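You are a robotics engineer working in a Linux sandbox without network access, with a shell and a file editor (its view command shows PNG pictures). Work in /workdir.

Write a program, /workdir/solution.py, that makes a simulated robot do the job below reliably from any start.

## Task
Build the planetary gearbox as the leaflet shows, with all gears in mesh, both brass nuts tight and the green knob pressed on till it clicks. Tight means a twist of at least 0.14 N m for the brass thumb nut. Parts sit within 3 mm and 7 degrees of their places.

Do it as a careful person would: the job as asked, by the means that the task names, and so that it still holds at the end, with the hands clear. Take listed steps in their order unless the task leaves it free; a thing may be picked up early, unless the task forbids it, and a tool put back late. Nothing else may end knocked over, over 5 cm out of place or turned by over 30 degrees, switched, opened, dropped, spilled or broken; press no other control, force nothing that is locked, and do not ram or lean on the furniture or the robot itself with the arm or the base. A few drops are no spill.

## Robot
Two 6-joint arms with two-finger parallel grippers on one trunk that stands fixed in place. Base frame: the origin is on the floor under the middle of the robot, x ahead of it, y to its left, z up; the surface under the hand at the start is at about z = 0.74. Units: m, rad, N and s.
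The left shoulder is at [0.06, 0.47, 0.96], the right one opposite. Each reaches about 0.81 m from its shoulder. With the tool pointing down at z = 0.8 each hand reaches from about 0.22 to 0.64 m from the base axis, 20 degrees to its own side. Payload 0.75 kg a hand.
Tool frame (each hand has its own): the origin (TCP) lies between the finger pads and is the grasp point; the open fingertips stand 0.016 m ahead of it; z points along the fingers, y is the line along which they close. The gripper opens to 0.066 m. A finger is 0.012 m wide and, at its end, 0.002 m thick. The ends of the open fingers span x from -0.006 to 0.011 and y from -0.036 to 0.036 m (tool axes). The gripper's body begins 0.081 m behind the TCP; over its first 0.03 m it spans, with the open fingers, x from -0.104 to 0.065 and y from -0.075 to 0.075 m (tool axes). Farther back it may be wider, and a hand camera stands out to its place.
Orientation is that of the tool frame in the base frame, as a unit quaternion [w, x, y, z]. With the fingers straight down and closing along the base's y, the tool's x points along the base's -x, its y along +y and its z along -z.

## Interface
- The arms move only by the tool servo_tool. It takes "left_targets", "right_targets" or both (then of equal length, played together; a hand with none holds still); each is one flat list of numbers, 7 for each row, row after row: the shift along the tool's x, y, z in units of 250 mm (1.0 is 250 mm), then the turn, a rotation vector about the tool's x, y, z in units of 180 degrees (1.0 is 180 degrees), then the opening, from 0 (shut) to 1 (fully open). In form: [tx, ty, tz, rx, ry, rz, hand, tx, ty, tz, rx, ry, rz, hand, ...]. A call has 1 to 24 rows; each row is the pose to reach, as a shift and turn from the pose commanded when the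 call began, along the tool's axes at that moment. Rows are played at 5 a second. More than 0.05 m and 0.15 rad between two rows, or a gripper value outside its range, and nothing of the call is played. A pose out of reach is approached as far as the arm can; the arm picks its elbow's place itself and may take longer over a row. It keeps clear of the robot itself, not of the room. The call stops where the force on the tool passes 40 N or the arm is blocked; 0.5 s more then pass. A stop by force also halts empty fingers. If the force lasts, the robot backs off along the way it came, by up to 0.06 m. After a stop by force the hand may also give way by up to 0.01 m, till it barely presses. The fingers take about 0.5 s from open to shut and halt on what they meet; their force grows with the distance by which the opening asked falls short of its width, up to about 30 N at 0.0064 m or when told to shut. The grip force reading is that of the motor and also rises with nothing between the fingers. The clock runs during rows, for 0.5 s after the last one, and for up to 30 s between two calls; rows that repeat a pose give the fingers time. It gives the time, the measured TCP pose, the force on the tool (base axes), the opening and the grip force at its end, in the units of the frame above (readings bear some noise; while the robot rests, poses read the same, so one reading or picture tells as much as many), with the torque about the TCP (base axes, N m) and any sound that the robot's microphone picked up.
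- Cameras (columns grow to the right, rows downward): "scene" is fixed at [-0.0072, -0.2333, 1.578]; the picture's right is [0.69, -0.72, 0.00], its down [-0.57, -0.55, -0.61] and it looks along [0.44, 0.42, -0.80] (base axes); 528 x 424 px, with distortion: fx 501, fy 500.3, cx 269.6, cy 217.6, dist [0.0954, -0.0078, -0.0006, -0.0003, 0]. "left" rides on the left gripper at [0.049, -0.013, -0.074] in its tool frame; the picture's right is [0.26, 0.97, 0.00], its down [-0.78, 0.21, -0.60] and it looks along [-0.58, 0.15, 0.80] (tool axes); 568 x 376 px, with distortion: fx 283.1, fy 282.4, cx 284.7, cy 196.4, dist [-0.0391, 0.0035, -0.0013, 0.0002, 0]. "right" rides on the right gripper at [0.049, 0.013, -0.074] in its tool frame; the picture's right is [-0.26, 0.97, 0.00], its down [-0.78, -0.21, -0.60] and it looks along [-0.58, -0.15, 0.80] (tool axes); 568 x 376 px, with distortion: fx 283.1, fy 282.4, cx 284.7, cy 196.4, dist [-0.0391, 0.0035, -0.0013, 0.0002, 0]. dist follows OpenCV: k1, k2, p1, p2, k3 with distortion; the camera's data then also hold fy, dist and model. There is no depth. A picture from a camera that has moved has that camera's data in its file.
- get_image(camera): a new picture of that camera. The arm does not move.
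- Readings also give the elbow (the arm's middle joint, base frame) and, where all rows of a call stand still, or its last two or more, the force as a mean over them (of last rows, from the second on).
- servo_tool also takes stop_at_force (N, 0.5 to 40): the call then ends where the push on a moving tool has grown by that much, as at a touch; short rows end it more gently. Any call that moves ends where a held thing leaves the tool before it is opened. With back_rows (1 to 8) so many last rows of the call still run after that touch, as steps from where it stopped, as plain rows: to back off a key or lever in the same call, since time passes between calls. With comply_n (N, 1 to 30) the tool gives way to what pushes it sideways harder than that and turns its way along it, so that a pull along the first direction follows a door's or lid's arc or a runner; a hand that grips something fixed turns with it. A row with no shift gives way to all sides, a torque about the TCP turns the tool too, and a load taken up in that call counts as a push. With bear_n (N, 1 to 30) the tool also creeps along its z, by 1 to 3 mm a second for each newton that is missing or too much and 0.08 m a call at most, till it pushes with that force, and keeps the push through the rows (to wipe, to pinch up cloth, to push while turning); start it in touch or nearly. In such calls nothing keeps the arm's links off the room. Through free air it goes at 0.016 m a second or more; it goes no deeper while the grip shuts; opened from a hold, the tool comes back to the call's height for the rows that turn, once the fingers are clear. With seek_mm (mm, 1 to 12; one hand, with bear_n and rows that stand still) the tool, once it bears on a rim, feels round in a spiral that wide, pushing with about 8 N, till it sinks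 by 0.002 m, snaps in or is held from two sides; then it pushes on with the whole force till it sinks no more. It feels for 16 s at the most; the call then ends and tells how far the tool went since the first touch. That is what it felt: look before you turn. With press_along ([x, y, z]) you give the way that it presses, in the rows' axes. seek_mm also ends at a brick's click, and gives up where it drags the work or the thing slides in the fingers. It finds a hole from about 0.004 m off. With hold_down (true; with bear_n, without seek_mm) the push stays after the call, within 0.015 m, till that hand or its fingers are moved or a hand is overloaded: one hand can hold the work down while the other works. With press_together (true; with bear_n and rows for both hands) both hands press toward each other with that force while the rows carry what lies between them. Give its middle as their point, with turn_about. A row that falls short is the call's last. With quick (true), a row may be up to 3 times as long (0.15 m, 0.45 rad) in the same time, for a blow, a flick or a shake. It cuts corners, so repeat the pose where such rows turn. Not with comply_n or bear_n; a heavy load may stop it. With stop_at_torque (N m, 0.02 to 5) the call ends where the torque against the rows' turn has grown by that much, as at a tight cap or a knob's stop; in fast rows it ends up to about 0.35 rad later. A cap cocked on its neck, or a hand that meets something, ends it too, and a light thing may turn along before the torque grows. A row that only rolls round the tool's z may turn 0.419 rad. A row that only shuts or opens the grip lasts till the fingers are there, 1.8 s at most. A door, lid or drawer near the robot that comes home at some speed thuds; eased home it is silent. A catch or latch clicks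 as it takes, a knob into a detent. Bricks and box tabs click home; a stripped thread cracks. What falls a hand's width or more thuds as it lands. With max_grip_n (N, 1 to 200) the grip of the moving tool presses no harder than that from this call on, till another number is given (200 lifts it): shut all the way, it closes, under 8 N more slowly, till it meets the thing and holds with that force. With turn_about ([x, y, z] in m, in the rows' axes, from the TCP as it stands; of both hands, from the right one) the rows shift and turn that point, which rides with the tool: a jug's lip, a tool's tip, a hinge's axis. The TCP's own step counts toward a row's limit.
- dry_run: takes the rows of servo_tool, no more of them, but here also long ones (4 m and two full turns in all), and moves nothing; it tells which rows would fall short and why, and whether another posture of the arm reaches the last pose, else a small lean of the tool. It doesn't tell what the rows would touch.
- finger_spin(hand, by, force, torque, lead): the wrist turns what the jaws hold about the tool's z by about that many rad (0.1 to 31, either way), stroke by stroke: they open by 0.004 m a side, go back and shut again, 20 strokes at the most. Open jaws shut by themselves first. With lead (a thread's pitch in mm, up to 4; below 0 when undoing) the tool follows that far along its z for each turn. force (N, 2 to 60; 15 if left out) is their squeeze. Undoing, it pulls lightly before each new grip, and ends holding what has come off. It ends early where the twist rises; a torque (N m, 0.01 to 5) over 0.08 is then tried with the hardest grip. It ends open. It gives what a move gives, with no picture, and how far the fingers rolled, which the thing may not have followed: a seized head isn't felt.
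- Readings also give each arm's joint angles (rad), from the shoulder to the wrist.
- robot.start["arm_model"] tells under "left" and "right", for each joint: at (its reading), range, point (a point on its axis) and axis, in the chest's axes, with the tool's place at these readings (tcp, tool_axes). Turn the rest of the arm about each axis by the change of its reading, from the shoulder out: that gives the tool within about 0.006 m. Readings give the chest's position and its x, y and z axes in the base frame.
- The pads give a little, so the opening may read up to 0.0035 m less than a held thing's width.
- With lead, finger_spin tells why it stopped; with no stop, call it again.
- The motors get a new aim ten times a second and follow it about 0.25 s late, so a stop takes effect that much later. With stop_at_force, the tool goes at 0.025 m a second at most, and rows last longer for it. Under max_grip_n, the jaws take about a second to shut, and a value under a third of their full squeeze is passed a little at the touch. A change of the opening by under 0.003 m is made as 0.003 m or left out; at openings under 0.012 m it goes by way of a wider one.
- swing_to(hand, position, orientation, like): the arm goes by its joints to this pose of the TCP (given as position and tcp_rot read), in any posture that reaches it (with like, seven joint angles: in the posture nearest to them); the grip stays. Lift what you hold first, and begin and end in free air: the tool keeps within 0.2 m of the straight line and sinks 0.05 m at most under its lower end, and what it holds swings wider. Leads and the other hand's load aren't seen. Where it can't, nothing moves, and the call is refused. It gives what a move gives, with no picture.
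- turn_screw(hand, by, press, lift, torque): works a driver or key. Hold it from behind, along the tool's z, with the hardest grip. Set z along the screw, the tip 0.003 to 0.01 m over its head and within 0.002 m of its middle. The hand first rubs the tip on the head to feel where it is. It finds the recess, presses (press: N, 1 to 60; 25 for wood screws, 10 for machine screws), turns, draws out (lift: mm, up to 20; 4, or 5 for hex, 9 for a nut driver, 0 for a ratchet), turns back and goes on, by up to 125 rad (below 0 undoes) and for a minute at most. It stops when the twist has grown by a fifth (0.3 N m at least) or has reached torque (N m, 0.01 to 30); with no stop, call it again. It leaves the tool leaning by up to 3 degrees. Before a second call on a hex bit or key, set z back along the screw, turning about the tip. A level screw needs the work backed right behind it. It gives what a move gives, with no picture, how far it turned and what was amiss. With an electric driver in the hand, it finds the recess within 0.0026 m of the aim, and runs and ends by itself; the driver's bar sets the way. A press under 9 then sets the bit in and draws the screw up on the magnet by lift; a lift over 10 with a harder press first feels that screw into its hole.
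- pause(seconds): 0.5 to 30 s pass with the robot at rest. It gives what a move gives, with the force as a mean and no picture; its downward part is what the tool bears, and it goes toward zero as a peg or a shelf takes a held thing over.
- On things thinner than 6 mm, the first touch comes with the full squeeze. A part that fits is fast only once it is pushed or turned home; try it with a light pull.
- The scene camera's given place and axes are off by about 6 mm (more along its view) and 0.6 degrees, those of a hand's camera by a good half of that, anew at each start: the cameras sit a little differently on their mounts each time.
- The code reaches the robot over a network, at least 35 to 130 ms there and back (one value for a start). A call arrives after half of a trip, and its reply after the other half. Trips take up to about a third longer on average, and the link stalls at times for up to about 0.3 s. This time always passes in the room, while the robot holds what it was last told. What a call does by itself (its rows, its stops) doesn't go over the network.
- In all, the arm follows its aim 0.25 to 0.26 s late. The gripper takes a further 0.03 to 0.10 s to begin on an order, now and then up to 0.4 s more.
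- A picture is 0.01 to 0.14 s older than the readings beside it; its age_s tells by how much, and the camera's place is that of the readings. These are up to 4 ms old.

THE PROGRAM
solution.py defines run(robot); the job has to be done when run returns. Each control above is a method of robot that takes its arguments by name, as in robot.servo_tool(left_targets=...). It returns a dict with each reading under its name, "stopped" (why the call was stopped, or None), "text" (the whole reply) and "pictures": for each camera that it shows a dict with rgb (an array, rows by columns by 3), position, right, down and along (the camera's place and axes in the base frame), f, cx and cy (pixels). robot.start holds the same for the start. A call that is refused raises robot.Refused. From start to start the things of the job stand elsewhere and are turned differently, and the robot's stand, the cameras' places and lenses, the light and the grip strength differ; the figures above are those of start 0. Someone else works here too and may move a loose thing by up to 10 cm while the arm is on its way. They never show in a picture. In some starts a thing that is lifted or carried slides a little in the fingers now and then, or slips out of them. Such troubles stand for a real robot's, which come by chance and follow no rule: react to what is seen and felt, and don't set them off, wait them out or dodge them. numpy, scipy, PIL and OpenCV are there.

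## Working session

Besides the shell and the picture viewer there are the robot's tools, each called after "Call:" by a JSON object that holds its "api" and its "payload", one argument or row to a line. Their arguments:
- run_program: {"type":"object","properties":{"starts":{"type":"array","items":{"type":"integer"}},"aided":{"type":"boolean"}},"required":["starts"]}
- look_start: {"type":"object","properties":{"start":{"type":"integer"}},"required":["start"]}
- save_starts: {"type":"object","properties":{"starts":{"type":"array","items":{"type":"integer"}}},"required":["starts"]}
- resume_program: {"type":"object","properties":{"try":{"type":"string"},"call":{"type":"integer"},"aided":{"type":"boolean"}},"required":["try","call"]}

Start 0 reads:
time_s: 0.0
left_position: [0.364, 0.3291, 1.0814]
left_tcp_rot: [-0.003, 0.001, 1.0, 0.003]
left_contact_force: [-0.1, 0.2, -0.1]
left_wrist_torque: [0.0, 0.02, 0.0]
left_width: 0.066
left_grasp_force: 0.1
left_joint angles: [0.435, -0.073, 0.0, 1.587, -0.002, 1.637, 0.433]
left_elbow: [0.094, 0.454, 1.2642]
right_position: [0.3532, -0.0168, 0.9629]
right_tcp_rot: [-0.005, -0.001, 1.0, -0.005]
right_contact_force: [0.4, 0.3, 0.6]
right_wrist_torque: [-0.05, 0.04, 0.04]
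right_width: 0.066
right_grasp_force: 0.1
right_joint angles: [0.997, 0.724, 0.0, 0.789, 0.003, 1.644, 0.995]
right_elbow: [0.1919, -0.2659, 1.145]
chest position: [-0.0001, -0.0001, 0.96]
chest axes: [[1.0, 0.0, 0.0], [0.0, 1.0, 0.0], [0.0, 0.0, 1.0]]
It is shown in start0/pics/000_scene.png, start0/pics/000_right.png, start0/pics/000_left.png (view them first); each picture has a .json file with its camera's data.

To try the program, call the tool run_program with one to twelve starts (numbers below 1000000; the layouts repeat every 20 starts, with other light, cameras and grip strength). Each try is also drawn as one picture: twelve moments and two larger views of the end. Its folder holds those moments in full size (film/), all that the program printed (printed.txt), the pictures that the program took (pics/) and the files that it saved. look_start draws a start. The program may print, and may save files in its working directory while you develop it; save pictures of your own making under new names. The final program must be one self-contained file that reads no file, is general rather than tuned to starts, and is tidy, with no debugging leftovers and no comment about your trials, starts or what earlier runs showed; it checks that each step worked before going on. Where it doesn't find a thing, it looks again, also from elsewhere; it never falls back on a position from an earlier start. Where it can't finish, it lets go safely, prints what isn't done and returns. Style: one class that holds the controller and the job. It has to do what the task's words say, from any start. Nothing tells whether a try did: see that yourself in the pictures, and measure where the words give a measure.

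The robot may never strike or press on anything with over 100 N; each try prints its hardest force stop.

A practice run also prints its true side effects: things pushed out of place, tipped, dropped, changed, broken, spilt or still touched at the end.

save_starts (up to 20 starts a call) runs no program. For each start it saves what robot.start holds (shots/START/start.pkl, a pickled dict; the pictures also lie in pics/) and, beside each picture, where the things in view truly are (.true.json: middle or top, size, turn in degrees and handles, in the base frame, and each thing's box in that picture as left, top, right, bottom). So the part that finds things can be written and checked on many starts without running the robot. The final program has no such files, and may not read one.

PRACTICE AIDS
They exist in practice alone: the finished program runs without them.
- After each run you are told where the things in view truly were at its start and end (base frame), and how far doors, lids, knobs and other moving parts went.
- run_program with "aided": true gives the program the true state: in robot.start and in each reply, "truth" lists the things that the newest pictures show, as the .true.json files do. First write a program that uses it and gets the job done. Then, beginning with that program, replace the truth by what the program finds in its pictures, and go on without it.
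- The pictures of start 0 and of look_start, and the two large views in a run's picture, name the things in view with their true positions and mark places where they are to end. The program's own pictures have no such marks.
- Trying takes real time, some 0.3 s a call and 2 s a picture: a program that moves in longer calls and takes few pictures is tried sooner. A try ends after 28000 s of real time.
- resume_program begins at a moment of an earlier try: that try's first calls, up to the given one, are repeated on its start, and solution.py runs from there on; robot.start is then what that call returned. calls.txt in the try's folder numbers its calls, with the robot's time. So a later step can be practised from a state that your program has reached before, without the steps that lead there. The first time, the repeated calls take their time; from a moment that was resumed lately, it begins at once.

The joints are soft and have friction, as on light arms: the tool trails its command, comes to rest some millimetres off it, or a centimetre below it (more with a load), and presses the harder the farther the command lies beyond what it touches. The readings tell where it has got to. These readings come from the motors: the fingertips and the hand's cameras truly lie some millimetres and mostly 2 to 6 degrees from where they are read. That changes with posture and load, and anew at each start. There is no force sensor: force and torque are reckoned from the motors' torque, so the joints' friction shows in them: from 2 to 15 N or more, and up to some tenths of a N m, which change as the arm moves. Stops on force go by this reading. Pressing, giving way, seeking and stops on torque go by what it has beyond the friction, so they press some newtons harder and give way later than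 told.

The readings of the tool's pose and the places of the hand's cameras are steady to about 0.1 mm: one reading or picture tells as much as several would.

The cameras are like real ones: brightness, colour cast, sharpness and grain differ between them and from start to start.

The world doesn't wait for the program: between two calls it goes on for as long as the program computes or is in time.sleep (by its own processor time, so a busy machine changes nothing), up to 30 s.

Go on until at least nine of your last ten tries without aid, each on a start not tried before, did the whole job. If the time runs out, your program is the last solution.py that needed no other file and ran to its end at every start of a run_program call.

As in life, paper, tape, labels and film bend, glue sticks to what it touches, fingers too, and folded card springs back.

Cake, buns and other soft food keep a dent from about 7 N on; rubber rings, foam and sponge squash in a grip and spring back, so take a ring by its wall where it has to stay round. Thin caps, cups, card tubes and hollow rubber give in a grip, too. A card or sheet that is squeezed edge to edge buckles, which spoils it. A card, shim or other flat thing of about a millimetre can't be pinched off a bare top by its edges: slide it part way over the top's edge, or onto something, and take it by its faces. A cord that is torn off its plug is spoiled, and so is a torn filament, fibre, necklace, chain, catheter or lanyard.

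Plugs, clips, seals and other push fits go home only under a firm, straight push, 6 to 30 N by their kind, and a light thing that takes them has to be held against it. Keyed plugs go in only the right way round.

```bash
cd /workdir; ls -laR . | head -100; nproc; free -g; python3 -V; pip list 2>/dev/null
```

```text
.:
total 16
drwxr-xr-x  4 agent agent 4096 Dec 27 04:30 .
drwxr-xr-x 22 root  root  4096 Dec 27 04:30 ..
drwxr-xr-x  2 agent agent 4096 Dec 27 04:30 pics
drwxr-xr-x  3 agent agent 4096 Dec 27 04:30 start0

./pics:
total 8
drwxr-xr-x 2 agent agent 4096 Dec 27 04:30 .
drwxr-xr-x 4 agent agent 4096 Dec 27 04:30 ..

./start0:
total 12
drwxr-xr-x 3 agent agent 4096 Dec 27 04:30 .
drwxr-xr-x 4 agent agent 4096 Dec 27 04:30 ..
drwxr-xr-x 2 agent agent 4096 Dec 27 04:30 pics

./start0/pics:
total 956
drwxr-xr-x 2 agent agent   4096 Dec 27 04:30 .
drwxr-xr-x 3 agent agent   4096 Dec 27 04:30 ..
-rw-r--r-- 1 agent agent    276 Jan  1  1970 000_left.json
-rw-r--r-- 1 agent agent 308331 Jan  1  1970 000_left.png
-rw-r--r-- 1 agent agent    276 Jan  1  1970 000_right.json
-rw-r--r-- 1 agent agent 279404 Jan  1  1970 000_right.png
-rw-r--r-- 1 agent agent    277 Jan  1  1970 000_scene.json
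-rw-r--r-- 1 agent agent 363794 Jan  1  1970 000_scene.png
2
               total        used        free      shared  buff/cache   available
Mem:               3           0           3           0           0           3
Swap:              0           0           0
Python 3.13.15
```

View /workdir/start0/pics/000_scene.png

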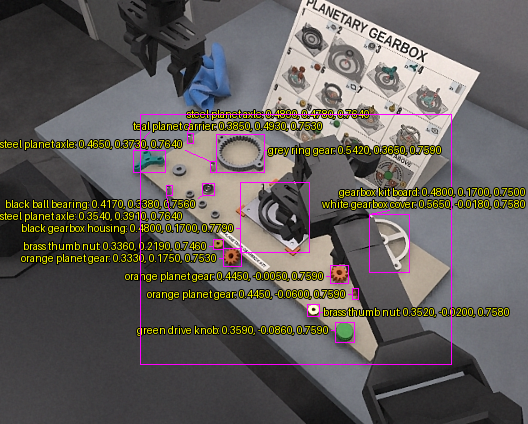

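View /workdir/start0/pics/000_right.png

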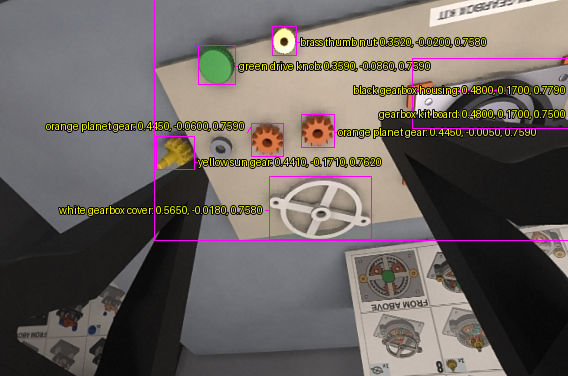

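View /workdir/start0/pics/000_left.png

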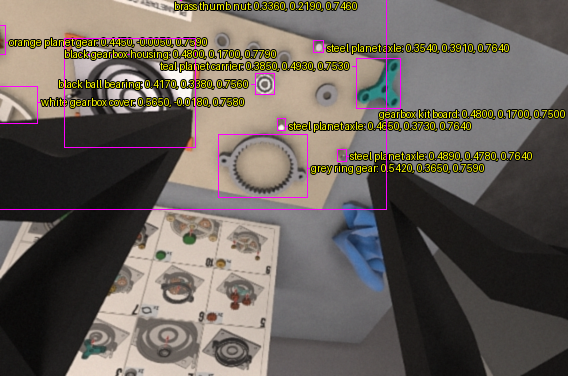

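Call:
{"api": "save_starts", "payload": {
  "starts": [0,1,2,3,4,5,6,7,8,9,10,11,12,13,14,15,16,17,18,19]
}}

```text
shots/0: start.pkl, pics/000_scene.true.json, pics/000_right.true.json, pics/000_left.true.json
shots/1: start.pkl, pics/000_scene.true.json, pics/000_right.true.json, pics/000_left.true.json
shots/2: start.pkl, pics/000_scene.true.json, pics/000_right.true.json, pics/000_left.true.json
shots/3: start.pkl, pics/000_scene.true.json, pics/000_right.true.json, pics/000_left.true.json
shots/4: start.pkl, pics/000_scene.true.json, pics/000_right.true.json, pics/000_left.true.json
shots/5: start.pkl, pics/000_scene.true.json, pics/000_right.true.json, pics/000_left.true.json
shots/6: start.pkl, pics/000_scene.true.json, pics/000_right.true.json, pics/000_left.true.json
shots/7: start.pkl, pics/000_scene.true.json, pics/000_right.true.json, pics/000_left.true.json
shots/8: start.pkl, pics/000_scene.true.json, pics/000_right.true.json, pics/000_left.true.json
shots/9: start.pkl, pics/000_scene.true.json, pics/000_right.true.json, pics/000_left.true.json
shots/10: start.pkl, pics/000_scene.true.json, pics/000_right.true.json, pics/000_left.true.json
shots/11: start.pkl, pics/000_scene.true.json, pics/000_right.true.json, pics/000_left.true.json
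shots/12: start.pkl, pics/000_scene.true.json, pics/000_right.true.json, pics/000_left.true.json
shots/13: start.pkl, pics/000_scene.true.json, pics/000_right.true.json, pics/000_left.true.json
shots/14: start.pkl, pics/000_scene.true.json, pics/000_right.true.json, pics/000_left.true.json
shots/15: start.pkl, pics/000_scene.true.json, pics/000_right.true.json, pics/000_left.true.json
shots/16: start.pkl, pics/000_scene.true.json, pics/000_right.true.json, pics/000_left.true.json
shots/17: start.pkl, pics/000_scene.true.json, pics/000_right.true.json, pics/000_left.true.json
shots/18: start.pkl, pics/000_scene.true.json, pics/000_right.true.json, pics/000_left.true.json
shots/19: start.pkl, pics/000_scene.true.json, pics/000_right.true.json, pics/000_left.true.json
```

```bash
cd /workdir; ls -la shots/0 shots/0/pics; cat shots/0/pics/000_scene.true.json; echo; cat shots/0/pics/000_right.true.json; python3 -c "
import pickle
d=pickle.load(open('shots/0/start.pkl','rb'))
for k,v in d.items():
    if k=='pictures':
        for c,p in v.items(): print(c,{a:(b if a!='rgb' else b.shape) for a,b in p.items()})
    else: print(k,repr(v))
"
```

```text
shots/0:
total 1928
drwxr-xr-x  3 agent agent    4096 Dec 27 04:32 .
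drwxr-xr-x 22 agent agent    4096 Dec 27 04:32 ..
drwxr-xr-x  2 agent agent    4096 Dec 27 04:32 pics
-rw-r--r--  1 agent agent 1958046 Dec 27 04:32 start.pkl

shots/0/pics:
total 936
drwxr-xr-x 2 agent agent   4096 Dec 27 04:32 .
drwxr-xr-x 3 agent agent   4096 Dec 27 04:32 ..
-rw-r--r-- 1 agent agent    276 Jan  1  1970 000_left.json
-rw-r--r-- 1 agent agent 295489 Jan  1  1970 000_left.png
-rw-r--r-- 1 agent agent   2720 Jan  1  1970 000_left.true.json
-rw-r--r-- 1 agent agent    276 Jan  1  1970 000_right.json
-rw-r--r-- 1 agent agent 271259 Jan  1  1970 000_right.png
-rw-r--r-- 1 agent agent   2643 Jan  1  1970 000_right.true.json
-rw-r--r-- 1 agent agent    277 Jan  1  1970 000_scene.json
-rw-r--r-- 1 agent agent 349441 Jan  1  1970 000_scene.png
-rw-r--r-- 1 agent agent   2852 Jan  1  1970 000_scene.true.json
{"time_s": 0.0, "things": [{"name": "black ball bearing", "centre": [0.417, 0.338, 0.756], "size": [0.026, 0.026, 0.008], "yaw": -141.0, "tilt": 0, "foot_top_z": [0.752, 0.76], "box": [202, 183, 214, 195]}, {"name": "teal planet carrier", "centre": [0.385, 0.493, 0.753], "size": [0.07, 0.063, 0.017], "yaw": -149.0, "tilt": 16, "foot_top_z": [0.732, 0.773], "box": [133, 150, 165, 172]}, {"name": "steel planet axle", "centre": [0.465, 0.373, 0.764], "size": [0.01, 0.01, 0.024], "yaw": -114.0, "tilt": 0, "foot_top_z": [0.752, 0.776], "box": [210, 161, 216, 172]}, {"name": "orange planet gear", "centre": [0.333, 0.175, 0.753], "size": [0.035, 0.035, 0.014], "yaw": 175.0, "tilt": 22, "foot_top_z": [0.739, 0.766], "box": [223, 248, 241, 266]}, {"name": "steel planet axle", "centre": [0.354, 0.391, 0.764], "size": [0.01, 0.01, 0.024], "yaw": 77.0, "tilt": 0, "foot_top_z": [0.752, 0.776], "box": [166, 185, 172, 195]}, {"name": "orange planet gear", "centre": [0.445,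 -0.005, 0.759], "size": [0.035, 0.035, 0.014], "yaw": -90.0, "tilt": 0, "foot_top_z": [0.752, 0.766], "box": [330, 265, 348, 283]}, {"name": "steel planet axle", "centre": [0.489, 0.478, 0.764], "size": [0.01, 0.01, 0.024], "yaw": -87.0, "tilt": 0, "foot_top_z": [0.752, 0.776], "box": [187, 133, 193, 143]}, {"name": "orange planet gear", "centre": [0.445, -0.06, 0.759], "size": [0.035, 0.035, 0.014], "yaw": -90.0, "tilt": 0, "foot_top_z": [0.752, 0.766], "box": [352, 288, 358, 299]}, {"name": "grey ring gear", "centre": [0.542, 0.365, 0.759], "size": [0.143, 0.108, 0.014], "yaw": -90.0, "tilt": 0, "foot_top_z": [0.752, 0.766], "box": [216, 134, 264, 172]}, {"name": "yellow sun gear", "centre": [0.441, -0.171, 0.762], "size": [0.035, 0.035, 0.046], "yaw": -170.0, "tilt": 30, "foot_top_z": [0.731, 0.792]}, {"name": "white gearbox cover", "centre": [0.565, -0.018, 0.758], "size": [0.143, 0.108, 0.013], "yaw": -117.0, "tilt": 0, "foot_top_z": [0.752, 0.765], "box": [369, 214, 409, 272]}, {"name": "brass thumb nut", "centre": [0.336, 0.219, 0.746], "size": [0.02, 0.02, 0.013], "yaw": 175.0, "tilt": 0, "foot_top_z": [0.74, 0.753], "box": [213, 239, 223, 249]}, {"name": "brass thumb nut", "centre": [0.352, -0.02, 0.758], "size": [0.02, 0.02, 0.013], "yaw": -16.0, "tilt": 0, "foot_top_z": [0.752, 0.765], "box": [307, 304, 319, 316]}, {"name": "green drive knob", "centre": [0.359, -0.086, 0.759], "size": [0.032, 0.032, 0.014], "yaw": -1.0, "tilt": 0, "foot_top_z": [0.752, 0.766], "box": [335, 322, 354, 342]}, {"name": "black gearbox housing", "centre": [0.48, 0.17, 0.779], "size": [0.15, 0.112, 0.054], "yaw": -90.0, "tilt": 0, "foot_top_z": [0.752, 0.806], "box": [240, 182, 309, 252]}, {"name": "gearbox kit board", "centre": [0.48, 0.17, 0.75], "size": [0.64, 0.26, 0.021], "yaw":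 -90.0, "tilt": 0, "foot_top_z": [0.74, 0.761], "box": [140, 114, 451, 364]}]}
{"time_s": 0.0, "things": [{"name": "black ball bearing", "centre": [0.417, 0.338, 0.756], "size": [0.026, 0.026, 0.008], "yaw": -141.0, "tilt": 0, "foot_top_z": [0.752, 0.76]}, {"name": "teal planet carrier", "centre": [0.385, 0.493, 0.753], "size": [0.07, 0.063, 0.017], "yaw": -149.0, "tilt": 16, "foot_top_z": [0.732, 0.773]}, {"name": "steel planet axle", "centre": [0.465, 0.373, 0.764], "size": [0.01, 0.01, 0.024], "yaw": -114.0, "tilt": 0, "foot_top_z": [0.752, 0.776]}, {"name": "orange planet gear", "centre": [0.333, 0.175, 0.753], "size": [0.035, 0.035, 0.014], "yaw": 175.0, "tilt": 22, "foot_top_z": [0.739, 0.766]}, {"name": "steel planet axle", "centre": [0.354, 0.391, 0.764], "size": [0.01, 0.01, 0.024], "yaw": 77.0, "tilt": 0, "foot_top_z": [0.752, 0.776]}, {"name": "orange planet gear", "centre": [0.445, -0.005, 0.759], "size": [0.035, 0.035, 0.014], "yaw": -90.0, "tilt": 0, "foot_top_z": [0.752, 0.766], "box": [301, 114, 334, 147]}, {"name": "steel planet axle", "centre": [0.489, 0.478, 0.764], "size": [0.01, 0.01, 0.024], "yaw": -87.0, "tilt": 0, "foot_top_z": [0.752, 0.776]}, {"name": "orange planet gear", "centre": [0.445, -0.06, 0.759], "size": [0.035, 0.035, 0.014], "yaw": -90.0, "tilt": 0, "foot_top_z": [0.752, 0.766], "box": [251, 123, 283, 156]}, {"name": "grey ring gear", "centre": [0.542, 0.365, 0.759], "size": [0.143, 0.108, 0.014], "yaw": -90.0, "tilt": 0, "foot_top_z": [0.752, 0.766]}, {"name": "yellow sun gear", "centre": [0.441, -0.171, 0.762], "size": [0.035, 0.035, 0.046], "yaw": -170.0, "tilt": 30, "foot_top_z": [0.731, 0.792], "box": [156, 136, 194, 169]}, {"name": "white gearbox cover", "centre": [0.565, -0.018, 0.758], "size": [0.143, 0.108, 0.013], "yaw": -117.0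, "tilt": 0, "foot_top_z": [0.752, 0.765], "box": [269, 176, 371, 239]}, {"name": "brass thumb nut", "centre": [0.336, 0.219, 0.746], "size": [0.02, 0.02, 0.013], "yaw": 175.0, "tilt": 0, "foot_top_z": [0.74, 0.753]}, {"name": "brass thumb nut", "centre": [0.352, -0.02, 0.758], "size": [0.02, 0.02, 0.013], "yaw": -16.0, "tilt": 0, "foot_top_z": [0.752, 0.765], "box": [272, 26, 296, 55]}, {"name": "green drive knob", "centre": [0.359, -0.086, 0.759], "size": [0.032, 0.032, 0.014], "yaw": -1.0, "tilt": 0, "foot_top_z": [0.752, 0.766], "box": [198, 45, 235, 84]}, {"name": "black gearbox housing", "centre": [0.48, 0.17, 0.779], "size": [0.15, 0.112, 0.054], "yaw": -90.0, "tilt": 0, "foot_top_z": [0.752, 0.806], "box": [412, 58, 583, 128]}, {"name": "gearbox kit board", "centre": [0.48, 0.17, 0.75], "size": [0.64, 0.26, 0.021], "yaw": -90.0, "tilt": 0, "foot_top_z": [0.74, 0.761], "box": [154, -6, 585, 240]}]}stopped None
text 'time_s: 0.0\nleft_position: [0.364, 0.3291, 1.0814]\nleft_tcp_rot: [-0.003, 0.001, 1.0, 0.003]\nleft_contact_force: [-0.1, 0.2, -0.1]\nleft_wrist_torque: [0.0, 0.02, 0.0]\nleft_width: 0.066\nleft_grasp_force: 0.1\nleft_joint angles: [0.435, -0.073, 0.0, 1.587, -0.002, 1.637, 0.433]\nleft_elbow: [0.094, 0.454, 1.2642]\nright_position: [0.3532, -0.0168, 0.9629]\nright_tcp_rot: [-0.005, -0.001, 1.0, -0.005]\nright_contact_force: [0.4, 0.3, 0.6]\nright_wrist_torque: [-0.05, 0.04, 0.04]\nright_width: 0.066\nright_grasp_force: 0.1\nright_joint angles: [0.997, 0.724, 0.0, 0.789, 0.003, 1.644, 0.995]\nright_elbow: [0.1919, -0.2659, 1.145]\nchest position: [-0.0001, -0.0001, 0.96]\nchest axes: [[1.0, 0.0, 0.0], [0.0, 1.0, 0.0], [0.0, 0.0, 1.0]]'
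time_s 0.0
left_position [0.364, 0.3291, 1.0814]
left_tcp_rot [-0.003, 0.001, 1.0, 0.003]
left_contact_force [-0.1, 0.2, -0.1]
left_wrist_torque [0.0, 0.02, 0.0]
left_width 0.066
left_grasp_force 0.1
left_joint angles [0.435, -0.073, 0.0, 1.587, -0.002, 1.637, 0.433]
left_elbow [0.094, 0.454, 1.2642]
right_position [0.3532, -0.0168, 0.9629]
right_tcp_rot [-0.005, -0.001, 1.0, -0.005]
right_contact_force [0.4, 0.3, 0.6]
right_wrist_torque [-0.05, 0.04, 0.04]
right_width 0.066
right_grasp_force 0.1
right_joint angles [0.997, 0.724, 0.0, 0.789, 0.003, 1.644, 0.995]
right_elbow [0.1919, -0.2659, 1.145]
chest position [-0.0001, -0.0001, 0.96]
chest axes [[1.0, 0.0, 0.0], [0.0, 1.0, 0.0], [0.0, 0.0, 1.0]]
scene {'position': array([-0.0072, -0.2333,  1.578 ]), 'right': array([ 0.6915, -0.7223,  0.    ]), 'down': array([-0.5745, -0.55  , -0.6061]), 'along': array([ 0.4378,  0.4192, -0.7954]), 'f': 501.0, 'cx': 269.6, 'cy': 217.6, 'fy': 500.3, 'dist': array([ 0.0954, -0.0078, -0.0006, -0.0003,  0.    ]), 'model': 'radial', 'age_s': 0.113, 'rgb': (424, 528, 3)}
right {'position': array([ 0.305 , -0.0036,  1.0375]), 'right': array([ 0.2544,  0.967 , -0.0119]), 'down': array([ 0.7809, -0.1981,  0.5925]), 'along': array([ 0.5706, -0.16  , -0.8055]), 'f': 283.1, 'cx': 284.7, 'cy': 196.4, 'fy': 282.4, 'dist': array([-0.0391,  0.0035, -0.0013,  0.0002,  0.    ]), 'model': 'radial', 'age_s': 0.137, 'rgb': (376, 568, 3)}
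left {'position': array([0.3161, 0.3161, 1.156 ]), 'right': array([-0.2556,  0.9668,  0.0067]), 'down': array([0.7785, 0.2017, 0.5944]), 'along': array([ 0.5733,  0.1572, -0.8042]), 'f': 283.1, 'cx': 284.7, 'cy': 196.4, 'fy': 282.4, 'dist': array([-0.0391,  0.0035, -0.0013,  0.0002,  0.    ]), 'model': 'radial', 'age_s': 0.114, 'rgb': (376, 568, 3)}
arm_model {'left': {'at': [0.43459, -0.07418, 0.0, 1.58633, -0.00122, 1.63764, 0.43249], 'range': [[-3.05433, 3.05433], [-1.81514, 1.22173], [0.0, 0.0], [0.03491, 3.10669], [-3.05433, 3.05433], [-1.8326, 2.19911], [-3.05433, 3.05433]], 'point': [[0.06, 0.47, -0.048], [0.06, 0.47, 0.0], [0.06, 0.47, 0.0], [0.0937, 0.4544, 0.3036], [0.2748, 0.3703, 0.3153], [0.3653, 0.3282, 0.3212], [0.3646, 0.3287, 0.2164]], 'axis': [[0.0, 0.0, -1.0], [0.4211, 0.907, 0.0], [0.0, 0.0, 0.0], [0.4211, 0.907, 0.0], [-0.9055, 0.4204, -0.0587], [0.421, 0.9071, 0.0013], [0.0069, -0.0046, 1.0]], 'slides': [False, False, False, False, False, False, False], 'tcp': [0.364, 0.3292, 0.1215], 'tool_axes': [[-1.0, 0.0012, 0.0061], [0.0013, 1.0, 0.0046], [-0.0061, 0.0046, -1.0]]}, 'right': {'at': [0.99571, 0.72414, 0.0, 0.78837, 0.00279, 1.64427, 0.99397], 'range': [[-3.05433, 3.05433], [-1.81514, 1.22173], [0.0, 0.0], [0.03491, 3.10669], [-3.05433, 3.05433], [-1.8326, 2.19911], [-3.05433, 3.05433]], 'point': [[0.06, -0.47, -0.0481], [0.06, -0.47, 0.0], [0.06, -0.47, 0.0], [0.1924, -0.2658, 0.1853], [0.3009, -0.0982, 0.1969], [0.3552, -0.0145, 0.2028], [0.3541, -0.0156, 0.098]], 'axis': [[0.0, 0.0, 1.0], [-0.8392, 0.5439, 0.0], [0.0, 0.0, 0.0], [-0.8392, 0.5439, 0.0], [0.543, 0.8377, 0.0583], [-0.8392, 0.5437, 0.0028], [-0.0106, -0.0112, -0.9999]], 'slides': [False, False, False, False, False, False, False], 'tcp': [0.3532, -0.0167, 0.003], 'tool_axes': [[-1.0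, -0.0011, 0.0098], [-0.0012, 0.9999, -0.0112], [-0.0098, -0.0112, -0.9999]]}}
```

```bash
cd /workdir; mkdir -p v; cat > summ.py <<'E'
import json,pickle,numpy as np
for s in range(20):
    d=pickle.load(open(f'shots/{s}/start.pkl','rb'))
    T={}
    seen=set()
    out=[]
    for c in ['scene','left','right']:
        try: t=json.load(open(f'shots/{s}/pics/000_{c}.true.json'))['things']
        except: continue
        for x in t:
            k=(x['name'],tuple(x['centre']))
            if k in seen: continue
            seen.add(k); out.append(x)
    print('==',s,d['left_position'],d['right_position'],d['chest position'],d['scene']['position'] if 'scene' in d else '', d['scene']['rgb'].shape,d['left']['rgb'].shape,d['left']['f'])
    b=[x for x in out if 'board' in x['name']][0]
    a=np.radians(b['yaw']);R=np.array([[np.cos(a),-np.sin(a)],[np.sin(a),np.cos(a)]])
    for x in sorted(out,key=lambda x:x['name']):
        l=R.T@(np.array(x['centre'][:2])-b['centre'][:2])
        print('  %-24s'%x['name'],x['centre'],'loc %.3f %.3f'%tuple(l),'yaw',x['yaw'],'tilt',x['tilt'],x['foot_top_z'],x['size'] if s<2 or 'board' in x['name'] else '')
E
python3 summ.py > summ.txt; head -190 summ.txt
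```

```text
Traceback (most recent call last):
  File "/workdir/summ.py", line 14, in <module>
    print('==',s,d['left_position'],d['right_position'],d['chest position'],d['scene']['position'] if 'scene' in d else '', d['scene']['rgb'].shape,d['left']['rgb'].shape,d['left']['f'])
                                                                                                                            ~^^^^^^^^^
KeyError: 'scene'
```

```bash
cd /workdir; python3 -c "
import cv2,numpy as np
for k in range(0,20,10):
  ims=[cv2.resize(cv2.imread(f'shots/{s}/pics/000_scene.png'),(528,424)) for s in range(k,k+10)]
  ims+= [np.zeros_like(ims[0])]*2
  cv2.imwrite(f'v/scenes{k}.png',np.vstack([np.hstack(ims[i:i+4]) for i in range(0,12,4)]))
im=cv2.imread('shots/0/pics/000_scene.png')
cv2.imwrite('v/s0.png',cv2.resize(im,None,fx=3,fy=3,interpolation=cv2.INTER_CUBIC))
"
```

```text
(no output)
```

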